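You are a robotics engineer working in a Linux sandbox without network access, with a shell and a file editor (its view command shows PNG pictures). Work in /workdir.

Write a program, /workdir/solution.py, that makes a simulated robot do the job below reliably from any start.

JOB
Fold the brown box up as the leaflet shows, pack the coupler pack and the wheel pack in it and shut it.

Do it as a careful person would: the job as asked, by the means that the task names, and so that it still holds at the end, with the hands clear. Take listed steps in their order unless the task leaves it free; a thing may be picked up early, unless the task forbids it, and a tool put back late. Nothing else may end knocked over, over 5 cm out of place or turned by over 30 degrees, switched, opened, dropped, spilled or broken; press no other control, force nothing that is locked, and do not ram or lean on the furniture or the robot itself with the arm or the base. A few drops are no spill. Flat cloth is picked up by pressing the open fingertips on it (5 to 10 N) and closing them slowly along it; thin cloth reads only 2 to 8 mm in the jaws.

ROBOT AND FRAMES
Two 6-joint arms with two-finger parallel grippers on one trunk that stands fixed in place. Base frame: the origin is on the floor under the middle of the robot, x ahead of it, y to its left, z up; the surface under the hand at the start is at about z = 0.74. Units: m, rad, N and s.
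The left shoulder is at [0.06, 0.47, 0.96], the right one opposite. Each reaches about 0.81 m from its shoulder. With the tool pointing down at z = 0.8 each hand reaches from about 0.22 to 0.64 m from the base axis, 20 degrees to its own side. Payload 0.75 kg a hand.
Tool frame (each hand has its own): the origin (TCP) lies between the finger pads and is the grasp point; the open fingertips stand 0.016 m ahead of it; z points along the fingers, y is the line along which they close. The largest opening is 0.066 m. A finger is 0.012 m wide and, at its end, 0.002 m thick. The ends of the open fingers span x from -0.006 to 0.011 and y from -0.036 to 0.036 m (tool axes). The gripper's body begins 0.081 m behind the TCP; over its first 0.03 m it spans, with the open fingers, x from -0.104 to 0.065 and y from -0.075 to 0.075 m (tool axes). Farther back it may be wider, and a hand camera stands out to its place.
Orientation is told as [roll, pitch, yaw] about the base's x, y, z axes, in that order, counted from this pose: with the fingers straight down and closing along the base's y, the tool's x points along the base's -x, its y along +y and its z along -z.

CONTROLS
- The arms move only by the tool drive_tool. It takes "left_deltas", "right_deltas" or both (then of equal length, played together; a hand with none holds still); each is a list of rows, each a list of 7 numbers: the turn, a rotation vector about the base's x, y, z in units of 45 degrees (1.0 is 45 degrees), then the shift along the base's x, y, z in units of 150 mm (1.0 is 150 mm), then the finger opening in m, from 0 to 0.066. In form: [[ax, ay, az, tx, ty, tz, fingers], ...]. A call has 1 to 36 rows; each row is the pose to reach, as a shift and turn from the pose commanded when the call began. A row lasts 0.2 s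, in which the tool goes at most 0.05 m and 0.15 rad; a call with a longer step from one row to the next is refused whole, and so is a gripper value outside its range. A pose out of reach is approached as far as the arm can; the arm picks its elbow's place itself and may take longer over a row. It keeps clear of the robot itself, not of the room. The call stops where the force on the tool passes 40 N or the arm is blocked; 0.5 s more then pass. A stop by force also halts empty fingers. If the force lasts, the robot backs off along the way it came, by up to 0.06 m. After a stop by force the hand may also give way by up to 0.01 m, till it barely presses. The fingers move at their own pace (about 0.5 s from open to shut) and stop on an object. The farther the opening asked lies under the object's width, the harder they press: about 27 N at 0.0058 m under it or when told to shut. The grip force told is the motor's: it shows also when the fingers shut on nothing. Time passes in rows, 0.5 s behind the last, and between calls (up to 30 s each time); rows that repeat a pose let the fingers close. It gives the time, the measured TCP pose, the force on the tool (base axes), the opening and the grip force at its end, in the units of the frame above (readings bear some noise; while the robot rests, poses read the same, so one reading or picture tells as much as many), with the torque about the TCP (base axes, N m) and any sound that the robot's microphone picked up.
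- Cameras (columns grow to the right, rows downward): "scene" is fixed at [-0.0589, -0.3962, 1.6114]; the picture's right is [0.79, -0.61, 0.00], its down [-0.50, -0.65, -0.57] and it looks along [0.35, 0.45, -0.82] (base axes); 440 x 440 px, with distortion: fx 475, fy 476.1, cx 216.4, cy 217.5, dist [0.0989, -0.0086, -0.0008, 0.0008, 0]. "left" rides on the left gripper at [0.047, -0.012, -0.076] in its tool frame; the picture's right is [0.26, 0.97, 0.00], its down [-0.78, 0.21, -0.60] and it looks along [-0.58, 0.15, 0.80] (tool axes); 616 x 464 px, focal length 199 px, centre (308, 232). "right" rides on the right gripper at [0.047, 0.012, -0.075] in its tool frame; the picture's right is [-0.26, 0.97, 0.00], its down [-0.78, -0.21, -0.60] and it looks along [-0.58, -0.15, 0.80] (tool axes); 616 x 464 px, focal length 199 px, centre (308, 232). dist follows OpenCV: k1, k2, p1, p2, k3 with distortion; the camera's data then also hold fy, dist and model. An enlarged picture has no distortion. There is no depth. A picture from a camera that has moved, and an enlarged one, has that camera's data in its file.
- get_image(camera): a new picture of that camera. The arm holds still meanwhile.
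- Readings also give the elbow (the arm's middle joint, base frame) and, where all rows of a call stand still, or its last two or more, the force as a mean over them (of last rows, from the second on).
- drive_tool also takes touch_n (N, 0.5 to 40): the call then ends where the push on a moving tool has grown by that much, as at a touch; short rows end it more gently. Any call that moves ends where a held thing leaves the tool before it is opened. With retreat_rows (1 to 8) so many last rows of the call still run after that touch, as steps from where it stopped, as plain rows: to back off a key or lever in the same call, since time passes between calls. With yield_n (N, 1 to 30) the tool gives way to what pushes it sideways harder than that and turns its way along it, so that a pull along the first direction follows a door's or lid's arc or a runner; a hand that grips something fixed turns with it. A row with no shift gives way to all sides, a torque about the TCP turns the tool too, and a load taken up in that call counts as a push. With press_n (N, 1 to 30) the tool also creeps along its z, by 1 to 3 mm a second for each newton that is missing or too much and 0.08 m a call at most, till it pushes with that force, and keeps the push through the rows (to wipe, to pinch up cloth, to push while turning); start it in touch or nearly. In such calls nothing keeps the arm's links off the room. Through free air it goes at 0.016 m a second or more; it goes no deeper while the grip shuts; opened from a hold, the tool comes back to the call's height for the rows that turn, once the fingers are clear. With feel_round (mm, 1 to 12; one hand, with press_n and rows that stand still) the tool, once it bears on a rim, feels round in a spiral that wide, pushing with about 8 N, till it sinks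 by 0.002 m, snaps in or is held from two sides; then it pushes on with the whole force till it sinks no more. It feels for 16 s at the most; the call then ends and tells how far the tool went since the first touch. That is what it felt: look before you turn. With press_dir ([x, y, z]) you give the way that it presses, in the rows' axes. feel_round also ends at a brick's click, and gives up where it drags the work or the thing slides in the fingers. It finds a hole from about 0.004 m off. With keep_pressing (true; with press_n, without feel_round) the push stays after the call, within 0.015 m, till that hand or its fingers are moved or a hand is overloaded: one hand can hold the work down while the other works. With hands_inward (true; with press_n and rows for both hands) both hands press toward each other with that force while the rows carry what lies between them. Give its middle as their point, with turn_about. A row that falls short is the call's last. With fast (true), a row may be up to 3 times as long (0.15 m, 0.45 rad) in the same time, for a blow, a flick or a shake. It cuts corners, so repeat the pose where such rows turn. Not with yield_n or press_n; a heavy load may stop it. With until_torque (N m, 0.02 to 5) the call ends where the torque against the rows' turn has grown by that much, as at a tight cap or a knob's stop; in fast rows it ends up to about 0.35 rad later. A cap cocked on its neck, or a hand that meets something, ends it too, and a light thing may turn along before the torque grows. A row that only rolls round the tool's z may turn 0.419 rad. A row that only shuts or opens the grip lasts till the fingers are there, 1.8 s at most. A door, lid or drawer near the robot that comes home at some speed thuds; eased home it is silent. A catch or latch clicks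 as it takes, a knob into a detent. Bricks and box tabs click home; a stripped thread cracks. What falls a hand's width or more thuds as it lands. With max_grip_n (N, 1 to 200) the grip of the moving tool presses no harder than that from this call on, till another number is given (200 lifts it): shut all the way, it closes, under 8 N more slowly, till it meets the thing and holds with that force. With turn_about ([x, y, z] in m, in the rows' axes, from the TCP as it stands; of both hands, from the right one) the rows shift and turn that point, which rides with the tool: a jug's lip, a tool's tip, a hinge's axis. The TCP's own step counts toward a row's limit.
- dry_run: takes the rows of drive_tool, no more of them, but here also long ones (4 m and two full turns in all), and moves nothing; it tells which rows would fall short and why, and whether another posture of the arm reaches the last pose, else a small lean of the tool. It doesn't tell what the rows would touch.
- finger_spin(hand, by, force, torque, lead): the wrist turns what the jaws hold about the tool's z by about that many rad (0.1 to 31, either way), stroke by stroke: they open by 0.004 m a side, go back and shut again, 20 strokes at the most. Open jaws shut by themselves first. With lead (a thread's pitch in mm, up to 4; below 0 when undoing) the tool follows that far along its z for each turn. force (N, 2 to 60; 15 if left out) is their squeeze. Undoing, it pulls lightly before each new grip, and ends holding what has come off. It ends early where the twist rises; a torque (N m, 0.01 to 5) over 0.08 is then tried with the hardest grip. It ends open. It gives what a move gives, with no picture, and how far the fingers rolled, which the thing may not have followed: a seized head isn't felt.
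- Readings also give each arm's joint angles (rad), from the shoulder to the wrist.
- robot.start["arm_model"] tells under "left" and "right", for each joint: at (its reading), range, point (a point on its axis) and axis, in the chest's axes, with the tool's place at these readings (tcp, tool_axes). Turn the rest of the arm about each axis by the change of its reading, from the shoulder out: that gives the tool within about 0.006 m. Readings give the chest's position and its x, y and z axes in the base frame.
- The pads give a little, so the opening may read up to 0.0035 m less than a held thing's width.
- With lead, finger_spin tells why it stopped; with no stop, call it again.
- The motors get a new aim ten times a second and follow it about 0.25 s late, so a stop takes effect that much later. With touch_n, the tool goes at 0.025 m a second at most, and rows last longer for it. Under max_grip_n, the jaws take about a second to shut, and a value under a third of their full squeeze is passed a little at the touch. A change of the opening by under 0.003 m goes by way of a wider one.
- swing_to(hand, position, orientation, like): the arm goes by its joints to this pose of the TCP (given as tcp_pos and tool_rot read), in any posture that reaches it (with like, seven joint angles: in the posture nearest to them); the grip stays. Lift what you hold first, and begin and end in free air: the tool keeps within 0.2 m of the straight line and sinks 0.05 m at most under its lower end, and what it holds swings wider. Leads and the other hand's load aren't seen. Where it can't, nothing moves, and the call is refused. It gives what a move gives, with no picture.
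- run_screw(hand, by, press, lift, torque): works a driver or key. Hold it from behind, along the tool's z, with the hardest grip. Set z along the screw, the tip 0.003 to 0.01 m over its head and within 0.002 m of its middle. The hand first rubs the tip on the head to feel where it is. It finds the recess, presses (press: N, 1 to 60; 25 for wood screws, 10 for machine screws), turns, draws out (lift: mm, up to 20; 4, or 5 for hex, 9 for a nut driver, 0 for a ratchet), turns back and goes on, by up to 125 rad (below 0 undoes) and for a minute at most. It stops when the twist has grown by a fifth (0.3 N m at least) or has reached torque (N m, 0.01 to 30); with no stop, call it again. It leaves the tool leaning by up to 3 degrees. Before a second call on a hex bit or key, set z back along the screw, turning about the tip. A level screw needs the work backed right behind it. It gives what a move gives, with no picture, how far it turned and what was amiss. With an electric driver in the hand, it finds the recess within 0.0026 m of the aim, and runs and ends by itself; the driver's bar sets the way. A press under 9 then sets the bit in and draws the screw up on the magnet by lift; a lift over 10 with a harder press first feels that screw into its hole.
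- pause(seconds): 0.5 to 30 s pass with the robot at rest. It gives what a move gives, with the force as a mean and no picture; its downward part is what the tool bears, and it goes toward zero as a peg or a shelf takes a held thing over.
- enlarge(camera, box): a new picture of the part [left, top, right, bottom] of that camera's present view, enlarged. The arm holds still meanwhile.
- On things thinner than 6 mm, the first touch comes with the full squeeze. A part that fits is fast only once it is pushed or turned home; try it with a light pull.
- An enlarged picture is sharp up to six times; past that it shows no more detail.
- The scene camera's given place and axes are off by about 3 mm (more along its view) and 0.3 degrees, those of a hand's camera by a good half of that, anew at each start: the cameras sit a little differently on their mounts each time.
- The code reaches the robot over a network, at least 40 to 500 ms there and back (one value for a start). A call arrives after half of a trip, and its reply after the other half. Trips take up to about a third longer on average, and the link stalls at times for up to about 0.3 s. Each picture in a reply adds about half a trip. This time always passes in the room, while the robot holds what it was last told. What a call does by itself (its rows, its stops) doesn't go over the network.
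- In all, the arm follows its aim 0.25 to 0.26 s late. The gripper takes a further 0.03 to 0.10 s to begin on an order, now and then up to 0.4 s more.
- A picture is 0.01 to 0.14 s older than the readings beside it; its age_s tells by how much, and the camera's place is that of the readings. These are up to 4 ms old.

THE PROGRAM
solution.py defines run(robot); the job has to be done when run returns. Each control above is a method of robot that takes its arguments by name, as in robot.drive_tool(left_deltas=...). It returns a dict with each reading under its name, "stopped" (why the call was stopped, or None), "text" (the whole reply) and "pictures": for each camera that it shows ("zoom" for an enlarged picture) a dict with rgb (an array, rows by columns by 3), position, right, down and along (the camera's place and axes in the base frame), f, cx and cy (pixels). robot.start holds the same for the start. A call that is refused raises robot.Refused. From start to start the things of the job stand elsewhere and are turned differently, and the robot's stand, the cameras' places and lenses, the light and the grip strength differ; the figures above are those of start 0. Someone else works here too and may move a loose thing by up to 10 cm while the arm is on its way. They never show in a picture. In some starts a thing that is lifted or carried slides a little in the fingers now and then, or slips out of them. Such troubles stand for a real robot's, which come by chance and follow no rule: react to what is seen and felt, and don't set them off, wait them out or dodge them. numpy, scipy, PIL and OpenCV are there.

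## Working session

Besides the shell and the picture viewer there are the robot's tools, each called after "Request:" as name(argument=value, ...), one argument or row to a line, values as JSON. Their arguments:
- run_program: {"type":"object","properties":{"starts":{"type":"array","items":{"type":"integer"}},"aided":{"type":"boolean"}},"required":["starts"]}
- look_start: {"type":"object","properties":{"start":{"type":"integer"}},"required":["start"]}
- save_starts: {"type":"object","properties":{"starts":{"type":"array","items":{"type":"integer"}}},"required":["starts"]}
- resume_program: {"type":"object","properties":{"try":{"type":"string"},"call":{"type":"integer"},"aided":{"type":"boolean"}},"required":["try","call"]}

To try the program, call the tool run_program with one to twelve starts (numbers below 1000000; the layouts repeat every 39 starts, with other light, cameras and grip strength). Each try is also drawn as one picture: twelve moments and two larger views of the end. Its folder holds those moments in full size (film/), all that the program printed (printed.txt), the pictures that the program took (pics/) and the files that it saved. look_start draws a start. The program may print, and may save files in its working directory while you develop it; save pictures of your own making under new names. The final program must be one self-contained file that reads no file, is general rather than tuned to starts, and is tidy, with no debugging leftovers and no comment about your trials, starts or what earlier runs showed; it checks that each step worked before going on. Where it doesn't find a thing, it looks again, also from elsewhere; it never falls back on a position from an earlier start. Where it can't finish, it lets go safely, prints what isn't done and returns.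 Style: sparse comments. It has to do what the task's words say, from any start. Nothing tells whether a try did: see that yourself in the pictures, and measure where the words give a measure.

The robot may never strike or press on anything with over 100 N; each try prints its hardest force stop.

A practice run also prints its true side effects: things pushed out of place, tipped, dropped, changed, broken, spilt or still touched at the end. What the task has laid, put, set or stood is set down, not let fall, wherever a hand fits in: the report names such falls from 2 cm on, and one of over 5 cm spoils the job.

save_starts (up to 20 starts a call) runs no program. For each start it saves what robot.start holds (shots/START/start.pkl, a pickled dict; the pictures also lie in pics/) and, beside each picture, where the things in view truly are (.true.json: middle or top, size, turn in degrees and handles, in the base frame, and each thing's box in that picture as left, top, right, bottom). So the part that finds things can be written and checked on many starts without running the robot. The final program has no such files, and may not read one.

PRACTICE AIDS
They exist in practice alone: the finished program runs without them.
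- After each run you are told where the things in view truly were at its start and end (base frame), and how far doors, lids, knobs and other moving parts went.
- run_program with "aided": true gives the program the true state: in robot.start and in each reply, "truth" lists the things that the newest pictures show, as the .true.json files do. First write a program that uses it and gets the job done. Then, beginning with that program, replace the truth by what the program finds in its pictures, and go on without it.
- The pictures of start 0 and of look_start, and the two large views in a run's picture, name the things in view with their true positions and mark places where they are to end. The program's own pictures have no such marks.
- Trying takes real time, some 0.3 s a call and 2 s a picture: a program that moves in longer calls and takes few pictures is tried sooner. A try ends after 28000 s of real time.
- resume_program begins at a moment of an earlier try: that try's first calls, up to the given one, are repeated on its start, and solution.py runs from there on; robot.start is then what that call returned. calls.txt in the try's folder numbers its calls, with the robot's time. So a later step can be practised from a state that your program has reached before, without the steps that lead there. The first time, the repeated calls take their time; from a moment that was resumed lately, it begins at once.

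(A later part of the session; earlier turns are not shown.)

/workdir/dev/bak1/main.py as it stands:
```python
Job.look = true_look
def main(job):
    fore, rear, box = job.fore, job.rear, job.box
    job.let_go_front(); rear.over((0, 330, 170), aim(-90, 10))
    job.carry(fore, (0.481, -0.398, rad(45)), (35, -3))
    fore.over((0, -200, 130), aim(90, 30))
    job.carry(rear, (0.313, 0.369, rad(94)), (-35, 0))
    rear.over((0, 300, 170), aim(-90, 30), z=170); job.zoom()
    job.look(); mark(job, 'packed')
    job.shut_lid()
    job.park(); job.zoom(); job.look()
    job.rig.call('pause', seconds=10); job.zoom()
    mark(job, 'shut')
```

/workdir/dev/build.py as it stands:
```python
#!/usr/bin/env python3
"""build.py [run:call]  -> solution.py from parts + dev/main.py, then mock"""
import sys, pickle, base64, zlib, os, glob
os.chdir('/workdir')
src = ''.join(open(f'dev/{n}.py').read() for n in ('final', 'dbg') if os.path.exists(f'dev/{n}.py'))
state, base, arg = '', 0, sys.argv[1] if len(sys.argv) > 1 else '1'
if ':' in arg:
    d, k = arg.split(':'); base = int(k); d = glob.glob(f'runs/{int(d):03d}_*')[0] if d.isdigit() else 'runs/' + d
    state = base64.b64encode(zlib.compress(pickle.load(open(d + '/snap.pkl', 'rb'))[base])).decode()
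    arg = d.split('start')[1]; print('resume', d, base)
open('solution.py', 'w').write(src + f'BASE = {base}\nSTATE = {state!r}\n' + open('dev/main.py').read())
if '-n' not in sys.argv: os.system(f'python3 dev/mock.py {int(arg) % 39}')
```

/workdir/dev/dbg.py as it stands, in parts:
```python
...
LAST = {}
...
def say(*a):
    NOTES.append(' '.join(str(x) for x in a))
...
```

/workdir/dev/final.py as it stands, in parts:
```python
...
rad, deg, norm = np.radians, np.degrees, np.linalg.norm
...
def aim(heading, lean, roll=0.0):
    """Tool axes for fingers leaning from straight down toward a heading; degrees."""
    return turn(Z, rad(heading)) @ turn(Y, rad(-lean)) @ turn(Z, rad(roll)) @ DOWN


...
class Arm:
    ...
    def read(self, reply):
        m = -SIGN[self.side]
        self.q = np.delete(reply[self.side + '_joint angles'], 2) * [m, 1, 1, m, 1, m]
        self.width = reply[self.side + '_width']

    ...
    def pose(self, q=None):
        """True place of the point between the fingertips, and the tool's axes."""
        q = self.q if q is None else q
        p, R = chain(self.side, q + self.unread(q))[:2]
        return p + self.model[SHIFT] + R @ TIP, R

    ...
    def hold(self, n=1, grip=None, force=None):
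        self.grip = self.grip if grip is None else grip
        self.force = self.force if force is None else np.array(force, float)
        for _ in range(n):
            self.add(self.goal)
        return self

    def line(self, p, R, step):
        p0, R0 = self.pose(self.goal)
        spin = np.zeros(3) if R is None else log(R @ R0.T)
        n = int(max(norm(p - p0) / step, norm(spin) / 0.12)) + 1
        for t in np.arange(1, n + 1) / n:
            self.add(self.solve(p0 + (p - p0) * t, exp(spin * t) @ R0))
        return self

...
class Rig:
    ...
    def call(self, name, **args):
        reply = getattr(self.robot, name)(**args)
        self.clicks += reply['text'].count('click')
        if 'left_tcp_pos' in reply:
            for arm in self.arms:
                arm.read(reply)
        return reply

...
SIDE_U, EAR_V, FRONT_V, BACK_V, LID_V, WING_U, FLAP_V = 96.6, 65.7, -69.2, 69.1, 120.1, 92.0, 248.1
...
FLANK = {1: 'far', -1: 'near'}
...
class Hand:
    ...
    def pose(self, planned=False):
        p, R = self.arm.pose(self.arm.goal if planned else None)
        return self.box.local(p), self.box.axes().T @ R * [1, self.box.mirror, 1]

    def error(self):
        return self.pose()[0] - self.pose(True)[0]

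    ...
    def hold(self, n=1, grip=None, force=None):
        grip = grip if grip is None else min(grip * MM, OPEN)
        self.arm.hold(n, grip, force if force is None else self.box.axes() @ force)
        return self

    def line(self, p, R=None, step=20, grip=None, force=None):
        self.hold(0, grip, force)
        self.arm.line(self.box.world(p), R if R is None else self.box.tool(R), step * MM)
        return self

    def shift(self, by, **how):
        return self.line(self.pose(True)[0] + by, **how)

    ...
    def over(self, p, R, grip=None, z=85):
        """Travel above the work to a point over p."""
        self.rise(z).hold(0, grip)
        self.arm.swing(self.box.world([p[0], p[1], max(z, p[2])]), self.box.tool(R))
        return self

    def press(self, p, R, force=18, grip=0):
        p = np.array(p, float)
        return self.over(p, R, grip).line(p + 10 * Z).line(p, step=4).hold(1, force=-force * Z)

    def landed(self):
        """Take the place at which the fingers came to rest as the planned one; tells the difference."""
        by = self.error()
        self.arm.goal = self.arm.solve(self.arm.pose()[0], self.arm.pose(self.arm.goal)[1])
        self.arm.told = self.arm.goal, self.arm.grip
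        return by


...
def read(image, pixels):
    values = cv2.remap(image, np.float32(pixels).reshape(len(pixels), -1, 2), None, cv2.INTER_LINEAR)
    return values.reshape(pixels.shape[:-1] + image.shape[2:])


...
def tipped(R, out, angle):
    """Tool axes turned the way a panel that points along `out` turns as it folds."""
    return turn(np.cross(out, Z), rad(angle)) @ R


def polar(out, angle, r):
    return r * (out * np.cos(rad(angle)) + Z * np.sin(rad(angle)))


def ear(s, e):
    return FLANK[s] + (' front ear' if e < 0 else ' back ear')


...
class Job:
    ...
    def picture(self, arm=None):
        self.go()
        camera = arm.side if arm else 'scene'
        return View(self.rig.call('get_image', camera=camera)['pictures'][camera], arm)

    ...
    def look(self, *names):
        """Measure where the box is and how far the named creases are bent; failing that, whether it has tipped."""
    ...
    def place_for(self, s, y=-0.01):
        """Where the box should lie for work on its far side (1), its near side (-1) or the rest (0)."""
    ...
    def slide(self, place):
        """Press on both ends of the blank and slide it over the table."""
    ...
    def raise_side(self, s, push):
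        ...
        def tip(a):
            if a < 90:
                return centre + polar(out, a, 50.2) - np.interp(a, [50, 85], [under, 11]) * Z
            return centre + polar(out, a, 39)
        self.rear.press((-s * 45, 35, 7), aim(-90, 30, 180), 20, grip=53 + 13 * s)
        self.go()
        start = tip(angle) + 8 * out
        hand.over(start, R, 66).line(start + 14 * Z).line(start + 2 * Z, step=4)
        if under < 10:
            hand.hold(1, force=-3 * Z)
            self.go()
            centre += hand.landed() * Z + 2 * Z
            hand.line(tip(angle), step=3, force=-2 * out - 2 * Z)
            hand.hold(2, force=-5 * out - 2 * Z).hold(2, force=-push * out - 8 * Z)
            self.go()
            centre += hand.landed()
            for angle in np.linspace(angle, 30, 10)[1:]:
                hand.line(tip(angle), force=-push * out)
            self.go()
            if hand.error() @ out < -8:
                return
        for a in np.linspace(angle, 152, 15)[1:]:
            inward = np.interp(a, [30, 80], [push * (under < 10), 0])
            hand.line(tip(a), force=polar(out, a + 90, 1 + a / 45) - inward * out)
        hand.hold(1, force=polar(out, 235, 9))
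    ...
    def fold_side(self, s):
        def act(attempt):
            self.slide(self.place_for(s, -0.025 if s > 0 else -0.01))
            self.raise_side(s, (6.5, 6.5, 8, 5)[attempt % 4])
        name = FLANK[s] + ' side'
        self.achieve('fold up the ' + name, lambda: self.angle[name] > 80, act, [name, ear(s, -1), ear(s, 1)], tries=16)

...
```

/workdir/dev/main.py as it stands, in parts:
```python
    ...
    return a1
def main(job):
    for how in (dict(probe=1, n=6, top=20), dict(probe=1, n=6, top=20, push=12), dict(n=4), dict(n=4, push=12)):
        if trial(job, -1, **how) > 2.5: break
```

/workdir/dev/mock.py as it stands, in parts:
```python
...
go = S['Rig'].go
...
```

```bash
cd /workdir; cat runs/083_start1057/notes.txt; cat runs/083_start1057/printed.txt; cat runs/082_start1057/notes.txt | cut -c1-220
```

```text
!! Traceback run:1544 main:1585 trial:1557 | KeyError('box')
## survey 18 t24 at 394 4 -22.4 err -4.3 -2.8 0.4 q0.94/12
## edge 0.235 leaflet [ 619. -140.  641.  280.] [array([ 420., -280.]), array([335., 320.])]
19 t35 locate l: e 2,2,-2 F 2,-1,4 w66.0/0 r: e -1,-1,-4 F 8,3,1 w66.0/0
  20 pic l 399 7 -22.9 
21 t37 locate l: e -1,-0,-0 F -5,6,0 w66.0/0
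  22 pic l 399 7 -22.8 
23 t40 locate l: e -1,-1,-1 F 8,-1,-2 w66.0/0
  24 pic l 399 7 -22.9 
== 24 c [-170.  281.    8.] yaw 90 tilt 0 true [-174.  280.    8.] yaw 90 tilt 0
25 t44 carry l: e 0,0,1 F 2,-1,4 w66.0/0
  26 pic l 399 7 -22.9 
27 t46 carry l: e 1,-1,2 F 1,-1,4 w66.0/0
  28 pic l 399 7 -22.9 
29 t48 carry l: e 1,-1,0 F 0,-0,6 w48.3/24
30 t50 carry l: e -0,-0,0 F 2,-2,3 w48.3/24
31 t52 carry l: e 0,1,1 F 2,-1,13 w48.3/24
32 t54 achieve l: e 1,0,0 F -1,-0,-6 w58.3/0
## look 35 t56 at 394 4 -22.5 err -4.8 -3.1 0.3 q0.95/2
36 t60 act l: e -0,2,-0 F -0,0,10 w0.0/19 r: e -2,1,-1 F 2,2,9 w0.0/19
37 t64 achieve l: e -0,2,-1 F 7,-4,-1 w0.0/19 r: e -3,-1,-1 F -6,-5,2 w0.0/19
## look 40 t67 at 371 -25 -8.8 err -4.8 -3.0 0.3 q0.96/2
41 t71 act l: e -2,1,-1 F 1,-0,10 w0.0/18 r: e -1,-0,-1 F 1,1,11 w0.0/17
42 t73 achieve l: e -0,3,-1 F 8,-4,-1 w0.0/19 r: e -6,1,-1 F -10,-6,14 w0.0/17
## look 45 t76 at 370 -25 -6.9 err -4.4 -3.4 0.3 q0.96/2
46 t80 act l: e -1,1,-1 F 2,0,13 w0.0/18 r: e -2,1,-1 F 2,1,15 w0.0/17
47 t82 achieve l: e 0,4,-1 F 8,-4,-1 w0.0/18 r: e -5,2,-1 F -10,-5,12 w0.0/18
## look 50 t84 at 366 -26 -5.0 err -4.5 -3.5 0.4 q0.97/2
51 t92 raise_side l: e -1,0,-3 F 4,-4,17 w65.8/0 r: e -1,1,4 F 2,2,-3 w66.0/0
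52 t96 raise_side r: e 0,-0,-2 F 2,1,4 w65.8/0
53 t98 raise_side r: e -1,-4,1 F 19,7,-0 w66.0/0
54 t101 raise_side r: e -17,3,-4 F 11,8,-4 w66.0/0
## look 57 t107 at 361 -26 -7.2 err -4.6 -3.0 0.3 q0.97/2
58 t112 act l: e -2,1,-1 F 1,-1,13 w0.0/16 r: e 1,-0,-1 F 1,1,9 w0.0/17
59 t113 achieve l: e 2,2,-1 F 9,-4,1 w0.0/17 r: e -4,1,-1 F -10,-6,11 w0.0/16
## look 62 t116 at 365 -24 -2.9 err -4.6 -3.3 0.3 q0.96/2
63 t124 raise_side l: e -1,1,-3 F 6,-5,17 w65.8/0 r: e -0,1,5 F 4,3,-1 w65.5/0
64 t128 raise_side r: e 3,0,-1 F 2,2,6 w65.5/0
65 t130 raise_side r: e -1,-4,-0 F 22,9,0 w66.0/1
66 t133 raise_side r: e -14,4,-3 F 12,9,-4 w65.5/0
## look 69 t139 at 360 -24 -4.8 err -4.3 -3.5 0.4 q0.97/2
70 t147 raise_side l: e -0,2,-3 F 2,-1,18 w66.0/0 r: e -1,-2,-0 F 6,4,1 w65.5/0
71 t152 raise_side r: e 0,-1,-2 F -0,-1,5 w65.5/0
72 t154 raise_side r: e -2,-4,1 F 17,4,-0 w66.0/1
73 t156 raise_side r: e -3,-5,1 F 17,5,-4 w66.0/1
74 t160 raise_side r: e 4,-0,7 F 10,2,13 w66.0/1
76 t172 achieve r: e 3,1,1 F -1,-1,-5 w65.5/0
## look 79 t179 at 353 -25 -7.2 err -4.4 -3.3 0.3 q0.87/2 fs=89 ffe=-19 fbe=-18
80 t183 act l: e 1,1,-1 F 4,-2,15 w0.0/19 r: e -1,1,-2 F -2,-1,9 w0.0/19
81 t186 achieve l: e -4,-2,-1 F -9,2,13 w0.0/19 r: e -4,-0,-1 F -11,-7,11 w0.0/18
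## look 84 t189 at 396 -11 -1.7 err -4.3 -3.2 0.4 q0.89/2
85 t197 raise_side l: e -2,-0,-2 F 2,-2,18 w39.5/0 r: e 0,2,6 F 0,0,-3 w66.0/0
86 t200 raise_side r: e 1,0,-1 F -2,-6,6 w65.8/0
87 t203 raise_side r: e 1,2,-1 F -7,1,15 w66.0/0
88 t205 raise_side r: e 14,0,4 F -1,-0,-6 w66.0/0
## look 91 t212 at 394 -8 -1.6 err -4.3 -3.3 0.4 q0.89/2
92 t216 act l: e -3,-0,-1 F 2,-1,9 w0.0/19 r: e 1,1,-1 F 3,2,10 w0.0/19
93 t218 achieve l: e -4,2,-1 F -6,7,14 w0.0/19 r: e -6,3,-2 F -11,-5,12 w0.0/19
## look 96 t220 at 405 -10 0.1 err -4.6 -3.3 0.5 q0.91/2
97 t228 raise_side l: e -1,1,-1 F 0,1,17 w39.0/0 r: e 2,0,4 F 5,4,0 w65.8/0
98 t232 raise_side r: e -0,0,-2 F -0,0,8 w65.8/0
99 t234 raise_side r: e 1,2,0 F -9,-8,9 w66.0/0
100 t236 raise_side r: e 14,2,4 F -0,-1,-6 w65.8/0
## look 103 t243 at 403 -7 0.3 err -4.5 -3.3 0.5 q0.90/2
104 t250 raise_side l: e -1,-0,-1 F 8,-8,15 w39.8/0 r: e -2,-2,2 F 1,1,-2 w65.8/0
105 t254 raise_side r: e -1,2,-1 F 0,-2,7 w65.8/0
106 t256 raise_side r: e 2,2,0 F -10,-3,12 w66.0/0
107 t259 raise_side r: e 17,2,5 F -1,-1,-5 w65.8/0
## look 110 t266 at 401 -3 0.5 err -4.5 -3.2 0.5 q0.91/2
111 t273 raise_side l: e -1,-0,-2 F 6,-4,16 w39.8/0 r: e -2,-1,-1 F 2,2,-2 w65.8/0
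112 t277 raise_side r: e -1,1,-1 F 0,3,6 w65.8/0
113 t279 raise_side r: e 1,2,0 F -9,-6,10 w66.0/0
114 t282 raise_side r: e 12,2,4 F -1,-0,-5 w65.8/0
## look 117 t288 at 399 -1 0.5 err -4.4 -2.8 0.4 q0.89/2
118 t292 act l: e -1,1,-0 F 4,-2,10 w0.0/19 r: e 1,-1,-1 F 2,4,8 w0.0/19
119 t294 achieve l: e -4,2,-1 F -8,7,13 w0.0/19 r: e -2,1,-1 F 5,8,-1 w0.0/19
## look 122 t296 at 407 -13 -0.6 err -4.5 -3.5 0.5 q0.91/2
123 t304 raise_side l: e -0,-2,-1 F 10,-10,17 w39.8/0 r: e 2,0,5 F 2,3,-4 w65.5/0
124 t308 raise_side r: e -2,-1,-2 F -0,-4,4 w65.5/0
125 t310 raise_side r: e 1,0,-0 F -9,-3,10 w66.0/1
126 t313 raise_side r: e -0,0,-1 F -10,-5,-6 w66.0/1
127 t316 raise_side r: e -1,4,8 F -14,-11,16 w66.0/1
129 t329 achieve r: e -0,3,3 F 0,-1,-6 w65.5/0
## look 132 t335 at 404 -7 -0.5 err -4.8 -3.4 0.5 q0.88/2 ns=91 nfe=-24 nbe=-23
## DONE
```

```bash
cd /workdir; python3 - <<'E'
s=open('dev/main.py').read()
s=s.replace("def main(job):\n","def main(job):\n    job.picture(job.fore.arm)\n")
open('dev/main.py','w').write(s)
E
python3 dev/build.py 082_start1057:96 -n
```

```text
resume runs/082_start1057 96
```

Request:
resume_program(
  try="082_start1057",
  call=96,
  aided=true,
)

```text
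start 1057: the program ran to its end; ended at 327 s after 56 calls; force stops 0; side effects: none; picture: runs/084_start1057/film.png
truly, at the start (base frame, m): brown box middle [0.399, 0.007, 0.741], turned -23.0 degrees; coupler pack middle [0.347, 0.333, 0.748], turned 90.0 degrees; brown box inside top [0.399, 0.009, 0.743], turned -23.0 degrees; wheel pack middle [0.423, -0.285, 0.748], turned -15.0 degrees; brown box inner wall middle [0.34, -0.133, 0.741], turned to -0.0 degrees (shut 90.0, open 0.0); brown box wall top middle [0.351, -0.107, 0.741], turned to -0.0 degrees (shut 90.0, open 0.0); brown box front wall middle [0.362, -0.08, 0.741], turned to -0.0 degrees (shut 90.0, open 0.0); brown box right front ear middle [0.474, -0.128, 0.741], turned to -0.0 degrees (shut 90.0, open 0.0); brown box right side middle [0.511, -0.04, 0.741], turned to 0.0 degrees (shut 90.0, open 0.0); brown box left back ear middle [0.323, 0.141, 0.741], turned to 0.0 degrees (shut 90.0, open 0.0); brown box left front ear middle [0.249, -0.033, 0.741], turned to -0.0 degrees (shut 90.0, open 0.0); brown box left side middle [0.286, 0.055, 0.741], turned to 0.0 degrees (shut 90.0, open 0.0); brown box left lid wing middle [0.369, 0.223, 0.741], turned to 0.0 degrees (shut 90.0, open 0.0); brown box back wall middle [0.435, 0.094, 0.741], turned to -0.0 degrees (shut 90.0, open 0.0); brown box lid middle [0.47, 0.177, 0.741], turned to -0.0 degrees (shut 90.0, open 0.0); brown box right back ear middle [0.548, 0.047, 0.741], turned to 0.0 degrees (shut 90.0, open 0.0)
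truly, at the end (base frame, m): brown box middle [0.416, -0.004, 0.741], turned -1.0 degrees; coupler pack middle [0.346, 0.35, 0.748], turned 67.0 degrees; brown box inside top [0.416, -0.002, 0.743], turned -1.0 degrees; wheel pack middle [0.423, -0.285, 0.748], turned -15.0 degrees; brown box lid flap middle [0.418, 0.265, 0.742], turned to 0.2 degrees (shut 90.0, open 0.0); brown box wall top middle [0.414, -0.128, 0.742], turned to 0.4 degrees (shut 90.0, open 0.0); brown box inner wall middle [0.414, -0.156, 0.742], turned to 0.0 degrees (shut 90.0, open 0.0); brown box lid middle [0.417, 0.18, 0.742], turned to -0.0 degrees (shut 90.0, open 0.0); brown box left lid wing middle [0.306, 0.184, 0.742], turned to 0.2 degrees (shut 90.0, open 0.0); brown box front wall middle [0.415, -0.099, 0.742], turned to 0.2 degrees (shut 90.0, open 0.0); brown box left front ear middle [0.293, -0.098, 0.742], turned to 0.0 degrees (shut 90.0, open 0.0); brown box right front ear middle [0.521, -0.099, 0.767], turned to -18.4 degrees (shut 90.0, open 0.0); brown box back wall middle [0.417, 0.091, 0.742], turned to 0.0 degrees (shut 90.0, open 0.0); brown box left back ear middle [0.295, 0.091, 0.742], turned to 0.2 degrees (shut 90.0, open 0.0); brown box left side middle [0.293, -0.003, 0.742], turned to 0.1 degrees (shut 90.0, open 0.0); brown box right lid wing middle [0.529, 0.182, 0.742], turned to 0.2 degrees (shut 90.0, open 0.0)
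truly, parts that move: brown box inner wall turns from 90 (shut) to 0 (open) degrees: -0 at the start, -0 to -0 on the way, 0 at the end; brown box wall top turns from 90 (shut) to 0 (open) degrees: -0 at the start, -0 to 0.5 on the way, 0.4 at the end; brown box front wall turns from 90 (shut) to 0 (open) degrees: -0 at the start, -0.1 to 0.3 on the way, 0.2 at the end; brown box right front ear turns from 90 (shut) to 0 (open) degrees: -0 at the start, -18.4 to -0 on the way, -18.4 at the end; brown box right side turns from 90 (shut) to 0 (open) degrees: 0 at the start, 0 to 88.2 on the way, 88 at the end; brown box left back ear turns from 90 (shut) to 0 (open) degrees: 0 at the start, 0 to 0.2 on the way, 0.2 at the end; brown box left front ear turns from 90 (shut) to 0 (open) degrees: -0 at the start, -0 to -0 on the way, 0 at the end; brown box left side turns from 90 (shut) to 0 (open) degrees: 0 at the start, 0 to 13.7 on the way, 0.1 at the end
```

```bash
cd /workdir; grep -v pic runs/084_start1057/notes.txt | cut -c1-220
```

```text
98 t228 trial l: e -2,1,-2 F 3,-3,19 w39.5/0 r: e 2,0,4 F 5,5,-1 w65.8/0
99 t232 trial r: e -1,0,-2 F -2,-4,5 w65.5/0
100 t234 trial r: e 1,2,-0 F -10,-7,9 w66.0/0
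101 t235 trial r: e 0,0,-1 F -11,-7,-6 w66.0/1
103 t236 trial r: e 0,1,-3 F -8,-3,-8 w66.0/0
105 t237 trial r: e -0,1,-3 F -9,-3,-6 w66.0/1
107 t238 trial r: e 0,1,-4 F -8,-4,-7 w66.0/1
109 t239 trial r: e -0,1,-4 F -8,-3,-8 w66.0/1
111 t240 trial r: e 13,1,5 F -1,-1,-5 w65.8/0
## look 115 t247 at 404 -7 0.1 err -4.5 -3.1 0.4 q0.91/2 fs=89 ffe=-19 fbe=-18
@@ -1 push 6.5 n 6 tilt -7 lean None e -13 angle 0.1 -> 0.1 shift [-1.  3. -0.] -0.2,2.1/2.9 -0.4,2.8/3.5 -0.8,5.7/5.7 -1.8,7.2/7.5 -2.0,10.1/9.8 -15.9,22.6/0.0
116 t255 trial l: e -1,-1,-1 F 3,-4,16 w39.5/0 r: e -2,-2,1 F 2,3,-0 w65.8/0
117 t258 trial r: e -1,2,-2 F 1,4,11 w65.8/0
118 t261 trial r: e 2,4,1 F -14,-5,13 w66.0/0
119 t262 trial r: e 4,2,1 F -14,-7,-6 w66.0/0
121 t263 trial r: e 5,2,-0 F -14,-5,-6 w66.0/1
123 t264 trial r: e 5,2,-2 F -11,-0,-7 w66.0/0
125 t265 trial r: e 5,2,-2 F -12,-2,-7 w66.0/1
127 t266 trial r: e 5,2,-2 F -12,0,-7 w66.0/0
129 t268 trial r: e 24,-1,7 F 0,-0,-5 w65.8/0
## look 133 t274 at 407 -0 0.9 err -4.6 -3.0 0.4 q0.91/2
@@ -1 push 12 n 6 tilt -7 lean None e -24 angle 0.1 -> 0.1 shift [3. 7. 1.] -4.2,4.2/4.1 -5.4,5.4/5.2 -5.6,7.0/7.2 -6.6,9.5/9.1 -7.0,12.0/11.8 -26.7,23.9/0.0
134 t282 trial l: e -2,-0,-1 F 8,-6,15 w39.8/0 r: e -2,-1,-0 F 4,3,0 w65.8/0
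135 t286 trial r: e 2,1,-1 F 1,1,8 w65.8/0
136 t288 trial r: e 1,2,-0 F -14,-10,11 w66.0/0
137 t289 trial r: e 15,1,5 F -1,-1,-5 w65.8/0
## look 140 t296 at 406 3 1.1 err -4.6 -2.8 0.3 q0.90/2
@@ -1 push 6.5 n 4 tilt -7 lean None e -15 angle 0.1 -> 0.0 shift [-2.  3.  0.]
141 t300 act l: e -2,0,-1 F 2,-3,10 w0.0/18 r: e 2,1,-1 F 2,4,12 w0.0/19
142 t302 achieve l: e -2,3,-1 F -7,10,14 w0.0/19 r: e 0,1,-1 F 6,6,0 w0.0/19
## look 145 t305 at 408 -12 -1.1 err -4.3 -3.1 0.4 q0.91/2
146 t312 trial l: e -1,-1,-2 F 6,-5,19 w40.0/0 r: e 3,0,6 F 3,2,-2 w65.5/0
147 t316 trial r: e -1,-0,-2 F 2,2,6 w65.5/0
148 t318 trial r: e 1,1,-0 F -16,-9,12 w66.0/1
149 t320 trial r: e 26,0,8 F -1,-0,-5 w65.5/0
## look 152 t326 at 411 -7 -0.2 err -4.6 -3.2 0.4 q0.91/2
@@ -1 push 12 n 4 tilt -7 lean None e -26 angle 0.1 -> 0.1 shift [3. 5. 1.]
## DONE
```

```bash
cd /workdir; cat > dev/main.py <<'E'
PEEK = False
def trial(job, s, push=6.5, l0=2, l1=22, a0=5, a1=7, nt=8, tilt=-7, hold=20, probe=0, down=8):
    self = job
    self.slide(self.place_for(s, -0.025 if s > 0 else -0.01))
    out, hand, name = s * X, self.fore, FLANK[s] + ' side'
    b0 = LAST['box'].angle[name]; p0 = self.box.place.copy()
    Rl = lambda lean: tipped(aim(90, lean), out, tilt)
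    angle = max(self.angle[name], 0)
    centre = np.array([s * SIDE_U, -20, 0]) - polar(out, tilt, 33)
    under = np.clip(50 * np.sin(rad(angle)), 0, 11)
    tip = lambda a: centre + polar(out, a, 50.2) - under * Z
    self.rear.press((-s * 45, 35, 7), aim(-90, 30, 180), hold, grip=53 + 13 * s)
    self.go()
    start = tip(angle) + 8 * out
    hand.over(start, Rl(l0), 66).line(start + 14 * Z).line(start + 2 * Z, step=4).hold(1, force=-3 * Z)
    self.go()
    centre += hand.landed() * Z + 2 * Z
    hand.line(tip(angle), step=3, force=-2 * out - 2 * Z)
    hand.hold(2, force=-5 * out - 2 * Z).hold(2, force=-push * out - down * Z)
    self.go()
    centre += hand.landed(); z0 = hand.pose()[0]; seen = []
    def see():
        if probe:
            self.picture(hand.arm); d = hand.pose()[0] - z0
            seen.append(f"{d[0] * s:.1f},{d[1]:.1f},{d[2]:.1f}/{50 * np.sin(rad(LAST['box'].angle[name])):.1f}")
    for a in np.linspace(angle, angle + a0, 3)[1:]:
        hand.line(tip(a), force=-push * out)
    see()
    for k, t in enumerate(np.linspace(0, 1, nt + 1)[1:]):
        hand.line(tip(angle + a0 + (a1 - a0) * t), Rl(l0 + (l1 - l0) * t))
        if k % 4 == 3: see()
    for k, a in enumerate(np.linspace(angle + a1, 30, 8)[1:]):
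        hand.line(tip(a))
        if k % 3 == 0: see()
    self.go()
    e = hand.error() @ out
    self.look(name)
    b1 = LAST['box'].angle[name]
    say('@@', s, 'push', push, 'lean', l0, l1, 'at', a0, a1, 'tilt', tilt, f'e {e:.0f} angle {b0:.1f} -> {b1:.1f} shift', ((self.box.place - p0) * [1000, 1000, 57]).round(), *seen)
    return b1
def main(job):
    job.picture(job.fore.arm)
    for how in (dict(probe=1), dict(probe=1, l0=15, l1=-12), dict(probe=1, l0=-10, l1=20), dict(probe=1, l0=2, l1=2, down=22)):
        if trial(job, -1, **how) > 2.5: break
E
python3 dev/build.py 082_start1057:96 -n
```

```text
resume runs/082_start1057 96
```

Request:
resume_program(
  try="082_start1057",
  call=96,
  aided=true,
)

```text
start 1057: the program ran to its end; ended at 346 s after 78 calls; force stops 0; side effects: none; picture: runs/085_start1057/film.png
truly, at the start (base frame, m): brown box middle [0.399, 0.007, 0.741], turned -23.0 degrees; coupler pack middle [0.347, 0.333, 0.748], turned 90.0 degrees; brown box inside top [0.399, 0.009, 0.743], turned -23.0 degrees; wheel pack middle [0.423, -0.285, 0.748], turned -15.0 degrees; brown box inner wall middle [0.34, -0.133, 0.741], turned to -0.0 degrees (shut 90.0, open 0.0); brown box wall top middle [0.351, -0.107, 0.741], turned to -0.0 degrees (shut 90.0, open 0.0); brown box front wall middle [0.362, -0.08, 0.741], turned to -0.0 degrees (shut 90.0, open 0.0); brown box right front ear middle [0.474, -0.128, 0.741], turned to -0.0 degrees (shut 90.0, open 0.0); brown box right side middle [0.511, -0.04, 0.741], turned to 0.0 degrees (shut 90.0, open 0.0); brown box left back ear middle [0.323, 0.141, 0.741], turned to 0.0 degrees (shut 90.0, open 0.0); brown box left front ear middle [0.249,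 -0.033, 0.741], turned to -0.0 degrees (shut 90.0, open 0.0); brown box left side middle [0.286, 0.055, 0.741], turned to 0.0 degrees (shut 90.0, open 0.0); brown box left lid wing middle [0.369, 0.223, 0.741], turned to 0.0 degrees (shut 90.0, open 0.0); brown box back wall middle [0.435, 0.094, 0.741], turned to -0.0 degrees (shut 90.0, open 0.0); brown box lid middle [0.47, 0.177, 0.741], turned to -0.0 degrees (shut 90.0, open 0.0); brown box right back ear middle [0.548, 0.047, 0.741], turned to 0.0 degrees (shut 90.0, open 0.0)
truly, at the end (base frame, m): brown box middle [0.416, -0.005, 0.742], turned -1.0 degrees; coupler pack middle [0.346, 0.35, 0.748], turned 67.0 degrees; brown box inside top [0.416, -0.004, 0.743], turned -1.0 degrees; wheel pack middle [0.423, -0.285, 0.748], turned -15.0 degrees; brown box lid flap middle [0.42, 0.264, 0.742], turned to 0.2 degrees (shut 90.0, open 0.0); brown box wall top middle [0.414, -0.129, 0.742], turned to 0.4 degrees (shut 90.0, open 0.0); brown box inner wall middle [0.413, -0.157, 0.742], turned to -0.0 degrees (shut 90.0, open 0.0); brown box left front ear middle [0.293, -0.098, 0.746], turned to -0.1 degrees (shut 90.0, open 0.0); brown box lid middle [0.418, 0.179, 0.742], turned to 0.1 degrees (shut 90.0, open 0.0); brown box left lid wing middle [0.307, 0.184, 0.742], turned to 0.2 degrees (shut 90.0, open 0.0); brown box front wall middle [0.414, -0.1, 0.742], turned to 0.2 degrees (shut 90.0, open 0.0); brown box right front ear middle [0.521, -0.1, 0.767], turned to -18.4 degrees (shut 90.0, open 0.0); brown box left side middle [0.294, -0.003, 0.746], turned to 10.7 degrees (shut 90.0, open 0.0); brown box left back ear middle [0.295, 0.091, 0.746], turned to -0.0 degrees (shut 90.0, open 0.0);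 brown box back wall middle [0.417, 0.09, 0.742], turned to -0.1 degrees (shut 90.0, open 0.0); brown box right side middle [0.513, -0.007, 0.767], turned to 87.9 degrees (shut 90.0, open 0.0)
truly, parts that move: brown box inner wall turns from 90 (shut) to 0 (open) degrees: -0 at the start, -0 to -0 on the way, -0 at the end; brown box wall top turns from 90 (shut) to 0 (open) degrees: -0 at the start, -0 to 0.5 on the way, 0.4 at the end; brown box front wall turns from 90 (shut) to 0 (open) degrees: -0 at the start, -0 to 0.2 on the way, 0.2 at the end; brown box right front ear turns from 90 (shut) to 0 (open) degrees: -0 at the start, -18.4 to -0 on the way, -18.4 at the end; brown box right side turns from 90 (shut) to 0 (open) degrees: 0 at the start, 0 to 88.2 on the way, 87.9 at the end; brown box left back ear turns from 90 (shut) to 0 (open) degrees: 0 at the start, 0 to 0.2 on the way, -0 at the end; brown box left front ear turns from 90 (shut) to 0 (open) degrees: -0 at the start, -0.1 to -0 on the way, -0.1 at the end; brown box left side turns from 90 (shut) to 0 (open) degrees: 0 at the start, 0 to 25.7 on the way, 10.7 at the end
```

```bash
cd /workdir; grep -h -e @@ -e '!!' runs/085_*/notes.txt | cut -c1-260
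```

```text
@@ -1 push 6.5 lean 2 22 at 5 7 tilt -7 e -13 angle 0.1 -> 0.1 shift [-1.  4.  0.] -1.2,-0.4,1.6/1.9 -0.9,1.2,2.3/1.6 -0.7,2.8,3.2/0.9 -1.3,1.7,4.6/3.0 -2.7,2.1,14.2/11.8 -19.8,2.1,30.7/0.0
@@ -1 push 6.5 lean 15 -12 at 5 7 tilt -7 e -15 angle 0.1 -> 0.9 shift [-2.  5.  0.] 0.2,0.5,0.9/1.0 -11.1,1.8,8.1/0.8 -16.1,-0.5,9.2/0.8 -15.3,-0.3,13.4/0.8 -18.5,0.1,22.1/0.8 -21.7,0.1,29.8/0.8
@@ -1 push 6.5 lean -10 20 at 5 7 tilt -7 e -14 angle 0.9 -> 1.2 shift [-2.  5. -0.] -1.4,1.6,4.6/5.3 -14.1,0.7,9.9/1.0 -13.2,1.7,10.6/1.0 -14.2,0.8,14.7/1.0 -16.5,2.0,22.6/1.0 -21.0,1.5,31.2/1.0
@@ -1 push 6.5 lean 2 2 at 5 7 tilt -7 e 0 angle 1.2 -> 10.7 shift [3. 4. 0.] -0.8,-0.4,1.1/2.3 -1.1,0.3,2.6/3.1 -1.5,1.0,3.8/4.4 -1.6,1.0,4.7/5.5 -3.0,0.9,12.3/12.9 -6.6,1.1,21.1/21.7
```

```bash
cd /workdir; python3 - <<'E'
import re
s=open('dev/main.py').read()
s=re.sub(r"for how in .*", "for how in (dict(probe=1, l0=2, l1=2, down=22, nt=1), dict(probe=1, l0=2, l1=2, down=30, nt=1), dict(probe=1, l0=22, l1=22, down=22, nt=1), dict(probe=1, l0=2, l1=2, down=22, nt=1, tilt=-12)):", s)
open('dev/main.py','w').write(s)
E
python3 dev/build.py 082_start1057:96 -n
```

```text
resume runs/082_start1057 96
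```

Request:
resume_program(
  try="082_start1057",
  call=96,
  aided=true,
)

```text
start 1057: the program ran to its end; ended at 325 s after 57 calls; force stops 0; side effects: none; picture: runs/086_start1057/film.png
truly, at the start (base frame, m): brown box middle [0.399, 0.007, 0.741], turned -23.0 degrees; coupler pack middle [0.347, 0.333, 0.748], turned 90.0 degrees; brown box inside top [0.399, 0.009, 0.743], turned -23.0 degrees; wheel pack middle [0.423, -0.285, 0.748], turned -15.0 degrees; brown box inner wall middle [0.34, -0.133, 0.741], turned to -0.0 degrees (shut 90.0, open 0.0); brown box wall top middle [0.351, -0.107, 0.741], turned to -0.0 degrees (shut 90.0, open 0.0); brown box front wall middle [0.362, -0.08, 0.741], turned to -0.0 degrees (shut 90.0, open 0.0); brown box right front ear middle [0.474, -0.128, 0.741], turned to -0.0 degrees (shut 90.0, open 0.0); brown box right side middle [0.511, -0.04, 0.741], turned to 0.0 degrees (shut 90.0, open 0.0); brown box left back ear middle [0.323, 0.141, 0.741], turned to 0.0 degrees (shut 90.0, open 0.0); brown box left front ear middle [0.249, -0.033, 0.741], turned to -0.0 degrees (shut 90.0, open 0.0); brown box left side middle [0.286, 0.055, 0.741], turned to 0.0 degrees (shut 90.0, open 0.0); brown box left lid wing middle [0.369, 0.223, 0.741], turned to 0.0 degrees (shut 90.0, open 0.0); brown box back wall middle [0.435, 0.094, 0.741], turned to -0.0 degrees (shut 90.0, open 0.0); brown box lid middle [0.47, 0.177, 0.741], turned to -0.0 degrees (shut 90.0, open 0.0); brown box right back ear middle [0.548, 0.047, 0.741], turned to 0.0 degrees (shut 90.0, open 0.0)
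truly, at the end (base frame, m): brown box middle [0.404, 0.004, 0.741], turned 0.0 degrees; coupler pack middle [0.346, 0.35, 0.748], turned 67.0 degrees; brown box inside top [0.404, 0.006, 0.743], turned 0.0 degrees; wheel pack middle [0.423, -0.285, 0.748], turned -15.0 degrees; brown box lid flap middle [0.401, 0.274, 0.742], turned to 0.2 degrees (shut 90.0, open 0.0); brown box wall top middle [0.405, -0.119, 0.742], turned to 0.4 degrees (shut 90.0, open 0.0); brown box inner wall middle [0.405, -0.148, 0.742], turned to 0.0 degrees (shut 90.0, open 0.0); brown box lid middle [0.402, 0.189, 0.742], turned to 0.0 degrees (shut 90.0, open 0.0); brown box front wall middle [0.404, -0.09, 0.742], turned to 0.1 degrees (shut 90.0, open 0.0); brown box left lid wing middle [0.291, 0.191, 0.742], turned to 0.2 degrees (shut 90.0, open 0.0); brown box left front ear middle [0.282, -0.092, 0.742], turned to 0.0 degrees (shut 90.0, open 0.0); brown box right front ear middle [0.511, -0.088, 0.767], turned to -18.4 degrees (shut 90.0, open 0.0); brown box back wall middle [0.403, 0.099, 0.741], turned to 0.0 degrees (shut 90.0, open 0.0); brown box right side middle [0.501, 0.005, 0.767], turned to 88.1 degrees (shut 90.0, open 0.0); brown box right lid wing middle [0.513, 0.193, 0.742], turned to 0.2 degrees (shut 90.0, open 0.0); brown box left side middle [0.281, 0.003, 0.742], turned to 0.0 degrees (shut 90.0, open 0.0)
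truly, parts that move: brown box inner wall turns from 90 (shut) to 0 (open) degrees: -0 at the start, -0 to -0 on the way, 0 at the end; brown box wall top turns from 90 (shut) to 0 (open) degrees: -0 at the start, -0 to 0.5 on the way, 0.4 at the end; brown box front wall turns from 90 (shut) to 0 (open) degrees: -0 at the start, -0 to 0.2 on the way, 0.1 at the end; brown box right front ear turns from 90 (shut) to 0 (open) degrees: -0 at the start, -18.4 to -0 on the way, -18.4 at the end; brown box right side turns from 90 (shut) to 0 (open) degrees: 0 at the start, 0 to 88.2 on the way, 88.1 at the end; brown box left back ear turns from 90 (shut) to 0 (open) degrees: 0 at the start, 0 to 0.2 on the way, 0.2 at the end; brown box left front ear turns from 90 (shut) to 0 (open) degrees: -0 at the start, -0 to -0 on the way, 0 at the end; brown box left side turns from 90 (shut) to 0 (open) degrees: 0 at the start, 0 to 6.4 on the way, 0 at the end
```

```bash
cd /workdir; grep -h -e @@ -e '!!' runs/086_*/notes.txt | cut -c1-260; grep -h '## edge' runs/0[5-8]*/notes.txt | awk '{print $3}' | sort | uniq -c | awk '{printf "%s:%s ", $2, $1}'
```

```text
@@ -1 push 6.5 lean 2 2 at 5 7 tilt -7 e -13 angle 0.1 -> 0.1 shift [-1.  3.  0.] -1.5,0.7,2.0/1.0 -1.9,0.2,5.8/5.3 -14.5,1.3,21.4/0.0 -20.0,1.6,29.4/0.0
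@@ -1 push 6.5 lean 2 2 at 5 7 tilt -7 e -14 angle 0.1 -> 0.1 shift [-2.  3.  0.] -1.1,1.3,3.2/2.8 -1.4,1.8,6.6/5.6 -15.7,1.0,21.9/0.0 -21.1,0.4,30.0/0.0
@@ -1 push 6.5 lean 22 22 at 5 7 tilt -7 e -16 angle 0.1 -> 1.1 shift [-1.  3.  0.] -1.8,0.7,2.4/1.7 -2.0,0.8,5.9/5.5 -17.3,2.7,24.2/0.0 -22.5,3.2,32.7/0.0
@@ -1 push 6.5 lean 2 2 at 5 7 tilt -12 e -13 angle 1.1 -> 0.0 shift [-2.  3.  0.] -0.2,0.1,1.6/2.0 -0.9,0.8,6.0/5.5 -16.2,0.9,21.4/0.0 -19.8,0.8,30.5/0.0
0.185:1 0.19:6 0.195:8 0.2:13 0.205:7 0.21:3 0.23:1 0.235:7 0.24:8 0.245:5 0.285:1 0.29:5 
```

```bash
cd /workdir; cat > dev/main.py <<'E'
PEEK = False
def trial(job, s, push=6.5, lean=2, pre=1, n=9, tilt=-7, hold=20, probe=0, down=8, up=5):
    self = job
    self.slide(self.place_for(s, -0.025 if s > 0 else -0.01))
    out, hand, name = s * X, self.fore, FLANK[s] + ' side'
    b0 = LAST['box'].angle[name]; p0 = self.box.place.copy()
    R = tipped(aim(90, lean), out, tilt)
    angle = max(self.angle[name], 0)
    centre = np.array([s * SIDE_U, -20, 0]) - polar(out, tilt, 33)
    under = np.clip(50 * np.sin(rad(angle)), 0, 11)
    tip = lambda a: centre + polar(out, a, 50.2) - under * Z
    self.rear.press((-s * 45, 35, 7), aim(-90, 30, 180), hold, grip=53 + 13 * s)
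    self.go()
    start = tip(angle) + 8 * out
    hand.over(start, R, 66).line(start + 14 * Z).line(start + 2 * Z, step=4).hold(1, force=-3 * Z)
    self.go()
    centre += hand.landed() * Z + 2 * Z
    hand.line(tip(angle), step=3, force=-2 * out - 2 * Z)
    hand.hold(2, force=-5 * out - 2 * Z).hold(2, force=-push * out - down * Z)
    self.go()
    centre += hand.landed(); z0 = hand.pose()[0]; seen = []
    def see():
        if probe:
            self.picture(hand.arm); d = hand.pose()[0] - z0
            seen.append(f"{d[0] * s:.1f},{d[2]:.1f}/{50 * np.sin(rad(LAST['box'].angle[name])):.1f}")
    for _ in range(pre):
        hand.line(tip(angle + up), step=2, force=-push * out); see()
        hand.line(tip(angle + up) + 3 * out, step=1, force=(0, 0, 0)); see()
        hand.line(tip(angle) + 3 * out, step=2).hold(1, force=-3 * Z); see()
        hand.line(tip(angle), step=3, force=-2 * out - 2 * Z)
        hand.hold(2, force=-5 * out - 2 * Z).hold(2, force=-push * out - down * Z); see()
        self.go()
        centre += hand.landed()
    for k, a in enumerate(np.linspace(angle, 30, n + 1)[1:]):
        hand.line(tip(a), force=-push * out)
    see()
    self.go()
    e = hand.error() @ out
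    self.look(name)
    b1 = LAST['box'].angle[name]
    say('@@', s, 'push', push, 'lean', lean, 'pre', pre, 'tilt', tilt, f'e {e:.0f} angle {b0:.1f} -> {b1:.1f} shift', ((self.box.place - p0) * [1000, 1000, 57]).round(), *seen)
    return b1
def main(job):
    job.picture(job.fore.arm)
    for how in (dict(probe=1), dict(probe=1, up=3), dict(probe=1, up=3, tilt=-5), dict(probe=1, up=3, lean=22)):
        if trial(job, -1, **how) > 2.5: break
E
python3 dev/build.py 082_start1057:96 -n
```

```text
resume runs/082_start1057 96
```

Request:
resume_program(
  try="082_start1057",
  call=96,
  aided=true,
)

```text
start 1057: the program ran to its end; ended at 251 s after 17 calls; force stops 0; side effects: none; picture: runs/087_start1057/film.png
truly, at the start (base frame, m): brown box middle [0.399, 0.007, 0.741], turned -23.0 degrees; coupler pack middle [0.347, 0.333, 0.748], turned 90.0 degrees; brown box inside top [0.399, 0.009, 0.743], turned -23.0 degrees; wheel pack middle [0.423, -0.285, 0.748], turned -15.0 degrees; brown box inner wall middle [0.34, -0.133, 0.741], turned to -0.0 degrees (shut 90.0, open 0.0); brown box wall top middle [0.351, -0.107, 0.741], turned to -0.0 degrees (shut 90.0, open 0.0); brown box front wall middle [0.362, -0.08, 0.741], turned to -0.0 degrees (shut 90.0, open 0.0); brown box right front ear middle [0.474, -0.128, 0.741], turned to -0.0 degrees (shut 90.0, open 0.0); brown box right side middle [0.511, -0.04, 0.741], turned to 0.0 degrees (shut 90.0, open 0.0); brown box left back ear middle [0.323, 0.141, 0.741], turned to 0.0 degrees (shut 90.0, open 0.0); brown box left front ear middle [0.249, -0.033, 0.741], turned to -0.0 degrees (shut 90.0, open 0.0); brown box left side middle [0.286, 0.055, 0.741], turned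 to 0.0 degrees (shut 90.0, open 0.0); brown box left lid wing middle [0.369, 0.223, 0.741], turned to 0.0 degrees (shut 90.0, open 0.0); brown box back wall middle [0.435, 0.094, 0.741], turned to -0.0 degrees (shut 90.0, open 0.0); brown box lid middle [0.47, 0.177, 0.741], turned to -0.0 degrees (shut 90.0, open 0.0); brown box right back ear middle [0.548, 0.047, 0.741], turned to 0.0 degrees (shut 90.0, open 0.0)
truly, at the end (base frame, m): brown box middle [0.41, -0.004, 0.741], turned 0.0 degrees; coupler pack middle [0.346, 0.35, 0.748], turned 67.0 degrees; brown box inside top [0.41, -0.002, 0.743], turned 0.0 degrees; wheel pack middle [0.423, -0.285, 0.748], turned -15.0 degrees; brown box wall top middle [0.41, -0.127, 0.742], turned to 0.4 degrees (shut 90.0, open 0.0); brown box inner wall middle [0.41, -0.156, 0.742], turned to 0.0 degrees (shut 90.0, open 0.0); brown box lid flap middle [0.41, 0.266, 0.742], turned to 0.2 degrees (shut 90.0, open 0.0); brown box front wall middle [0.41, -0.099, 0.742], turned to 0.1 degrees (shut 90.0, open 0.0); brown box left front ear middle [0.289, -0.099, 0.745], turned to 0.0 degrees (shut 90.0, open 0.0); brown box lid middle [0.41, 0.181, 0.742], turned to 0.0 degrees (shut 90.0, open 0.0); brown box left lid wing middle [0.299, 0.183, 0.742], turned to 0.2 degrees (shut 90.0, open 0.0); brown box right front ear middle [0.517, -0.097, 0.767], turned to -18.4 degrees (shut 90.0, open 0.0); brown box left side middle [0.288, -0.004, 0.745], turned to 8.9 degrees (shut 90.0, open 0.0); brown box back wall middle [0.41, 0.091, 0.741], turned to 0.0 degrees (shut 90.0, open 0.0); brown box left back ear middle [0.289, 0.09, 0.746], turned to 0.2 degrees (shut 90.0, open 0.0); brown box right side middle [0.508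, -0.004, 0.767], turned to 88.1 degrees (shut 90.0, open 0.0)
truly, parts that move: brown box inner wall turns from 90 (shut) to 0 (open) degrees: -0 at the start, -0 to -0 on the way, 0 at the end; brown box wall top turns from 90 (shut) to 0 (open) degrees: -0 at the start, -0 to 0.5 on the way, 0.4 at the end; brown box front wall turns from 90 (shut) to 0 (open) degrees: -0 at the start, -0 to 0.1 on the way, 0.1 at the end; brown box right front ear turns from 90 (shut) to 0 (open) degrees: -0 at the start, -18.4 to -0 on the way, -18.4 at the end; brown box right side turns from 90 (shut) to 0 (open) degrees: 0 at the start, 0 to 88.2 on the way, 88.1 at the end; brown box left back ear turns from 90 (shut) to 0 (open) degrees: 0 at the start, 0 to 0.2 on the way, 0.2 at the end; brown box left front ear turns from 90 (shut) to 0 (open) degrees: -0 at the start, -0 to -0 on the way, 0 at the end; brown box left side turns from 90 (shut) to 0 (open) degrees: 0 at the start, 0 to 26.8 on the way, 8.9 at the end
```

```bash
cd /workdir; grep -h -e @@ -e '!!' runs/087_*/notes.txt | cut -c1-260
```

```text
@@ -1 push 6.5 lean 2 pre 1 tilt -7 e 0 angle 0.1 -> 8.9 shift [0. 4. 0.] -0.9,2.1/2.4 2.9,5.5/1.1 4.7,-0.8/1.1 -1.1,-0.8/1.0 -7.4,21.6/22.5
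```

```bash
cd /workdir; cat dev/sides.py; cat dev/main_full.py; python3 dev/sides.py 66 70 71 81 2>&1 | cut -c1-120 | tail -50; sed -n 1375,1410p dev/final.py
```

```text
import sys,glob,pickle,numpy as np
for d in sorted(sum([glob.glob(f'/workdir/runs/{int(r):03d}_*') for r in sys.argv[1:]],[])):
    try: N=open(d+'/notes.txt').read().split('\n'); looks=pickle.load(open(d+'/looks.pkl','rb'))
    except OSError: continue
    calls=[int(l.split()[0]) for l in N if ' raise_side' in l and l[0].isdigit()]
    o={'far side':[],'near side':[]}
    for a,b in zip(looks,looks[1:]):
        cs=[c for c in calls if a[0]<c<b[0]]
        if cs and b[2]: o[b[2][0]].append(f"{(b[6] or b[4])[1][b[2][0]]:.0f}"+('' if len(cs)<5 or (b[6] or b[4])[1][b[2][0]]>80 else '!'))
    print(d.split('/')[-1],*[' '.join(v).ljust(18) for v in o.values()])
PEEK = False
def main(job):
    for step in (job.prepare, job.fold_sides, job.fold_ears, job.fold_front, job.fold_lid, job.pack_both, job.shut): step()
                     ['back', 'lid', 'flap'], tries=10)

    def prepare(self):
        self.survey()
        for name in PACKS:
            self.make_room(name)

    def fold_sides(self):
        for s in (1, -1):
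            self.fold_side(s)

    def fold_ears(self):
        for s, e in ((-1, -1), (-1, 1), (1, 1), (1, -1)):
            self.fold_ear(s, e)

    def pack_both(self):
        """Pack one after the other, then see that the first is still in."""
        first, second = PACKS[::self.box.mirror]
        for name, other in ((first, second), (second, first), (first, second)):
            self.pack(name, other)


def run(robot):
    job = Job(robot)
    steps = {'finding the things': job.prepare, 'folding up the sides': job.fold_sides,
             'turning in the ears': job.fold_ears, 'locking the front wall': job.fold_front,
             'folding the lid': job.fold_lid, 'packing': job.pack_both, 'shutting the box': job.shut}
    for k, step in enumerate(steps.values()):
        try:
            step()
        except (Trouble, robot.Refused) as trouble:
            with suppress(robot.Refused):
                job.let_go()
            print(f'Stopped: {trouble}. Not done: {", ".join(list(steps)[k:])}.')
            return
    print('The box is folded, packed and shut.')
```

```bash
cd /workdir; python3 dev/sides.py $(seq 50 80) 2>&1 | awk '{ if (NF>5) print }' | cut -c1-100; python3 - <<'E'
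s=open('dev/final.py').read()
old=s[s.index("            hand.line(tip(angle), step=3, force=-2 * out - 2 * Z)\n"):s.index("            for angle in np.linspace(angle, 30, 10)[1:]:")]
new='''            bite()
            # Lifted a little and let go gently, the side stays off the table, and the second bite gets under it.
            hand.line(tip(angle + 5), step=2, force=-push * out)
            self.go()
            hand.shift(3 * out, step=1, force=(0, 0, 0))
            self.go()
            hand.line(tip(angle) + 3 * out, step=2).hold(3, force=-3 * Z)
            bite()
'''
s=s.replace(old,new)
s=s.replace('''            return centre + polar(out, a, 39)
''','''            return centre + polar(out, a, 39)

        def bite():
            hand.line(tip(angle), step=3, force=-2 * out - 2 * Z)
            hand.hold(2, force=-5 * out - 2 * Z).hold(2, force=-push * out - 8 * Z)
            self.go()
            centre[:] += hand.landed()
''')
s=s.replace("ear(s, 1)], tries=16)","ear(s, 1)], tries=30)")
open('dev/final.py','w').write(s)
E
diff dev/final.py dev/bak1/final_080.py
cat > dev/main.py <<'E'
PEEK = False
_go = Job.go
def go(self):
    _go(self)
    st = [x.name for x in traceback.extract_stack()]
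    if st[-2] in ('raise_side', 'bite') and self.fore.pose()[0][2] < 20 and PROBE:
        self.rig.call('get_image', camera=self.fore.arm.side)
        b = LAST['box']; say('@', f"{b.angle['far side']:.1f}/{b.angle['near side']:.1f}")
Job.go = go
PROBE = False
def main(job):
    for step in (job.prepare, job.fold_sides): step()
E
python3 dev/build.py 1057 | tail -3
```

```text
053_start0 3 94               1 1 1 90          
053_start16 6! 5 5 6 6 6 6 5 6 6                   
053_start29 1 1 1 1 1 1 1 1 1 1                   
053_start57 1 1 5 87           6 93              
053_start7 3 93               7! 7 92           
053_start9 8! 8 8 8 8 8 8 8 8 8                   
054_start22 3 94               0 1 92            
054_start29 0 1 89             0 0 3 93          
054_start3 5 94               0 2 91            
054_start4 1 16! 94           2 93              
054_start57 5 89               0 1 5 93          
056_start4 4 88               0 0 1 1 92        
056_start57 3 93               0 0 3 4 93        
056_start6 1 90               0 1 1 90          
056_start9 6 93               0 5! 93           
057_start401 0 1 4 88           0 0 3 93          
057_start409 6 92               0 5 91            
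057_start410 1 20! 95           1 94              
057_start411 1 14! 91           0 0 9! 93         
058_start416 4 93               0 0 0 1 1 0 0 1 91
058_start418 0 0 3 93           0 0 0 1 92        
060_start422 5 90               0 0 6! 92         
063_start427 2 17! 89           0 0 4 94          
067_start1019 7 92               0 1 4 93          
067_start1025 1 1 1 1 1 1 1 1 3 87 1 0 6 91          
080_start1039 2 92               0 0 2 91          
080_start2028 4 91               1 1 1 92          
080_start2071 2 89               0 0 5 94          
933,938d932
< 
<         def bite():
<             hand.line(tip(angle), step=3, force=-2 * out - 2 * Z)
<             hand.hold(2, force=-5 * out - 2 * Z).hold(2, force=-push * out - 8 * Z)
<             self.go()
<             centre[:] += hand.landed()
947,951c941,942
<             bite()
<             # Lifted a little and let go gently, the side stays off the table, and the second bite gets under it.
<             hand.line(tip(angle + 5), step=2, force=-push * out)
<             self.go()
<             hand.shift(3 * out, step=1, force=(0, 0, 0))
---
>             hand.line(tip(angle), step=3, force=-2 * out - 2 * Z)
>             hand.hold(2, force=-5 * out - 2 * Z).hold(2, force=-push * out - 8 * Z)
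953,954c944
<             hand.line(tip(angle) + 3 * out, step=2).hold(3, force=-3 * Z)
<             bite()
---
>             centre += hand.landed()
976c966
<         self.achieve('fold up the ' + name, lambda: self.angle[name] > 80, act, [name, ear(s, -1), ear(s, 1)], tries=30)
---
>         self.achieve('fold up the ' + name, lambda: self.angle[name] > 80, act, [name, ear(s, -1), ear(s, 1)], tries=16)
fold_sides/fold_side/raise_side:964 hands -6@13/15
 mock 128 s
```

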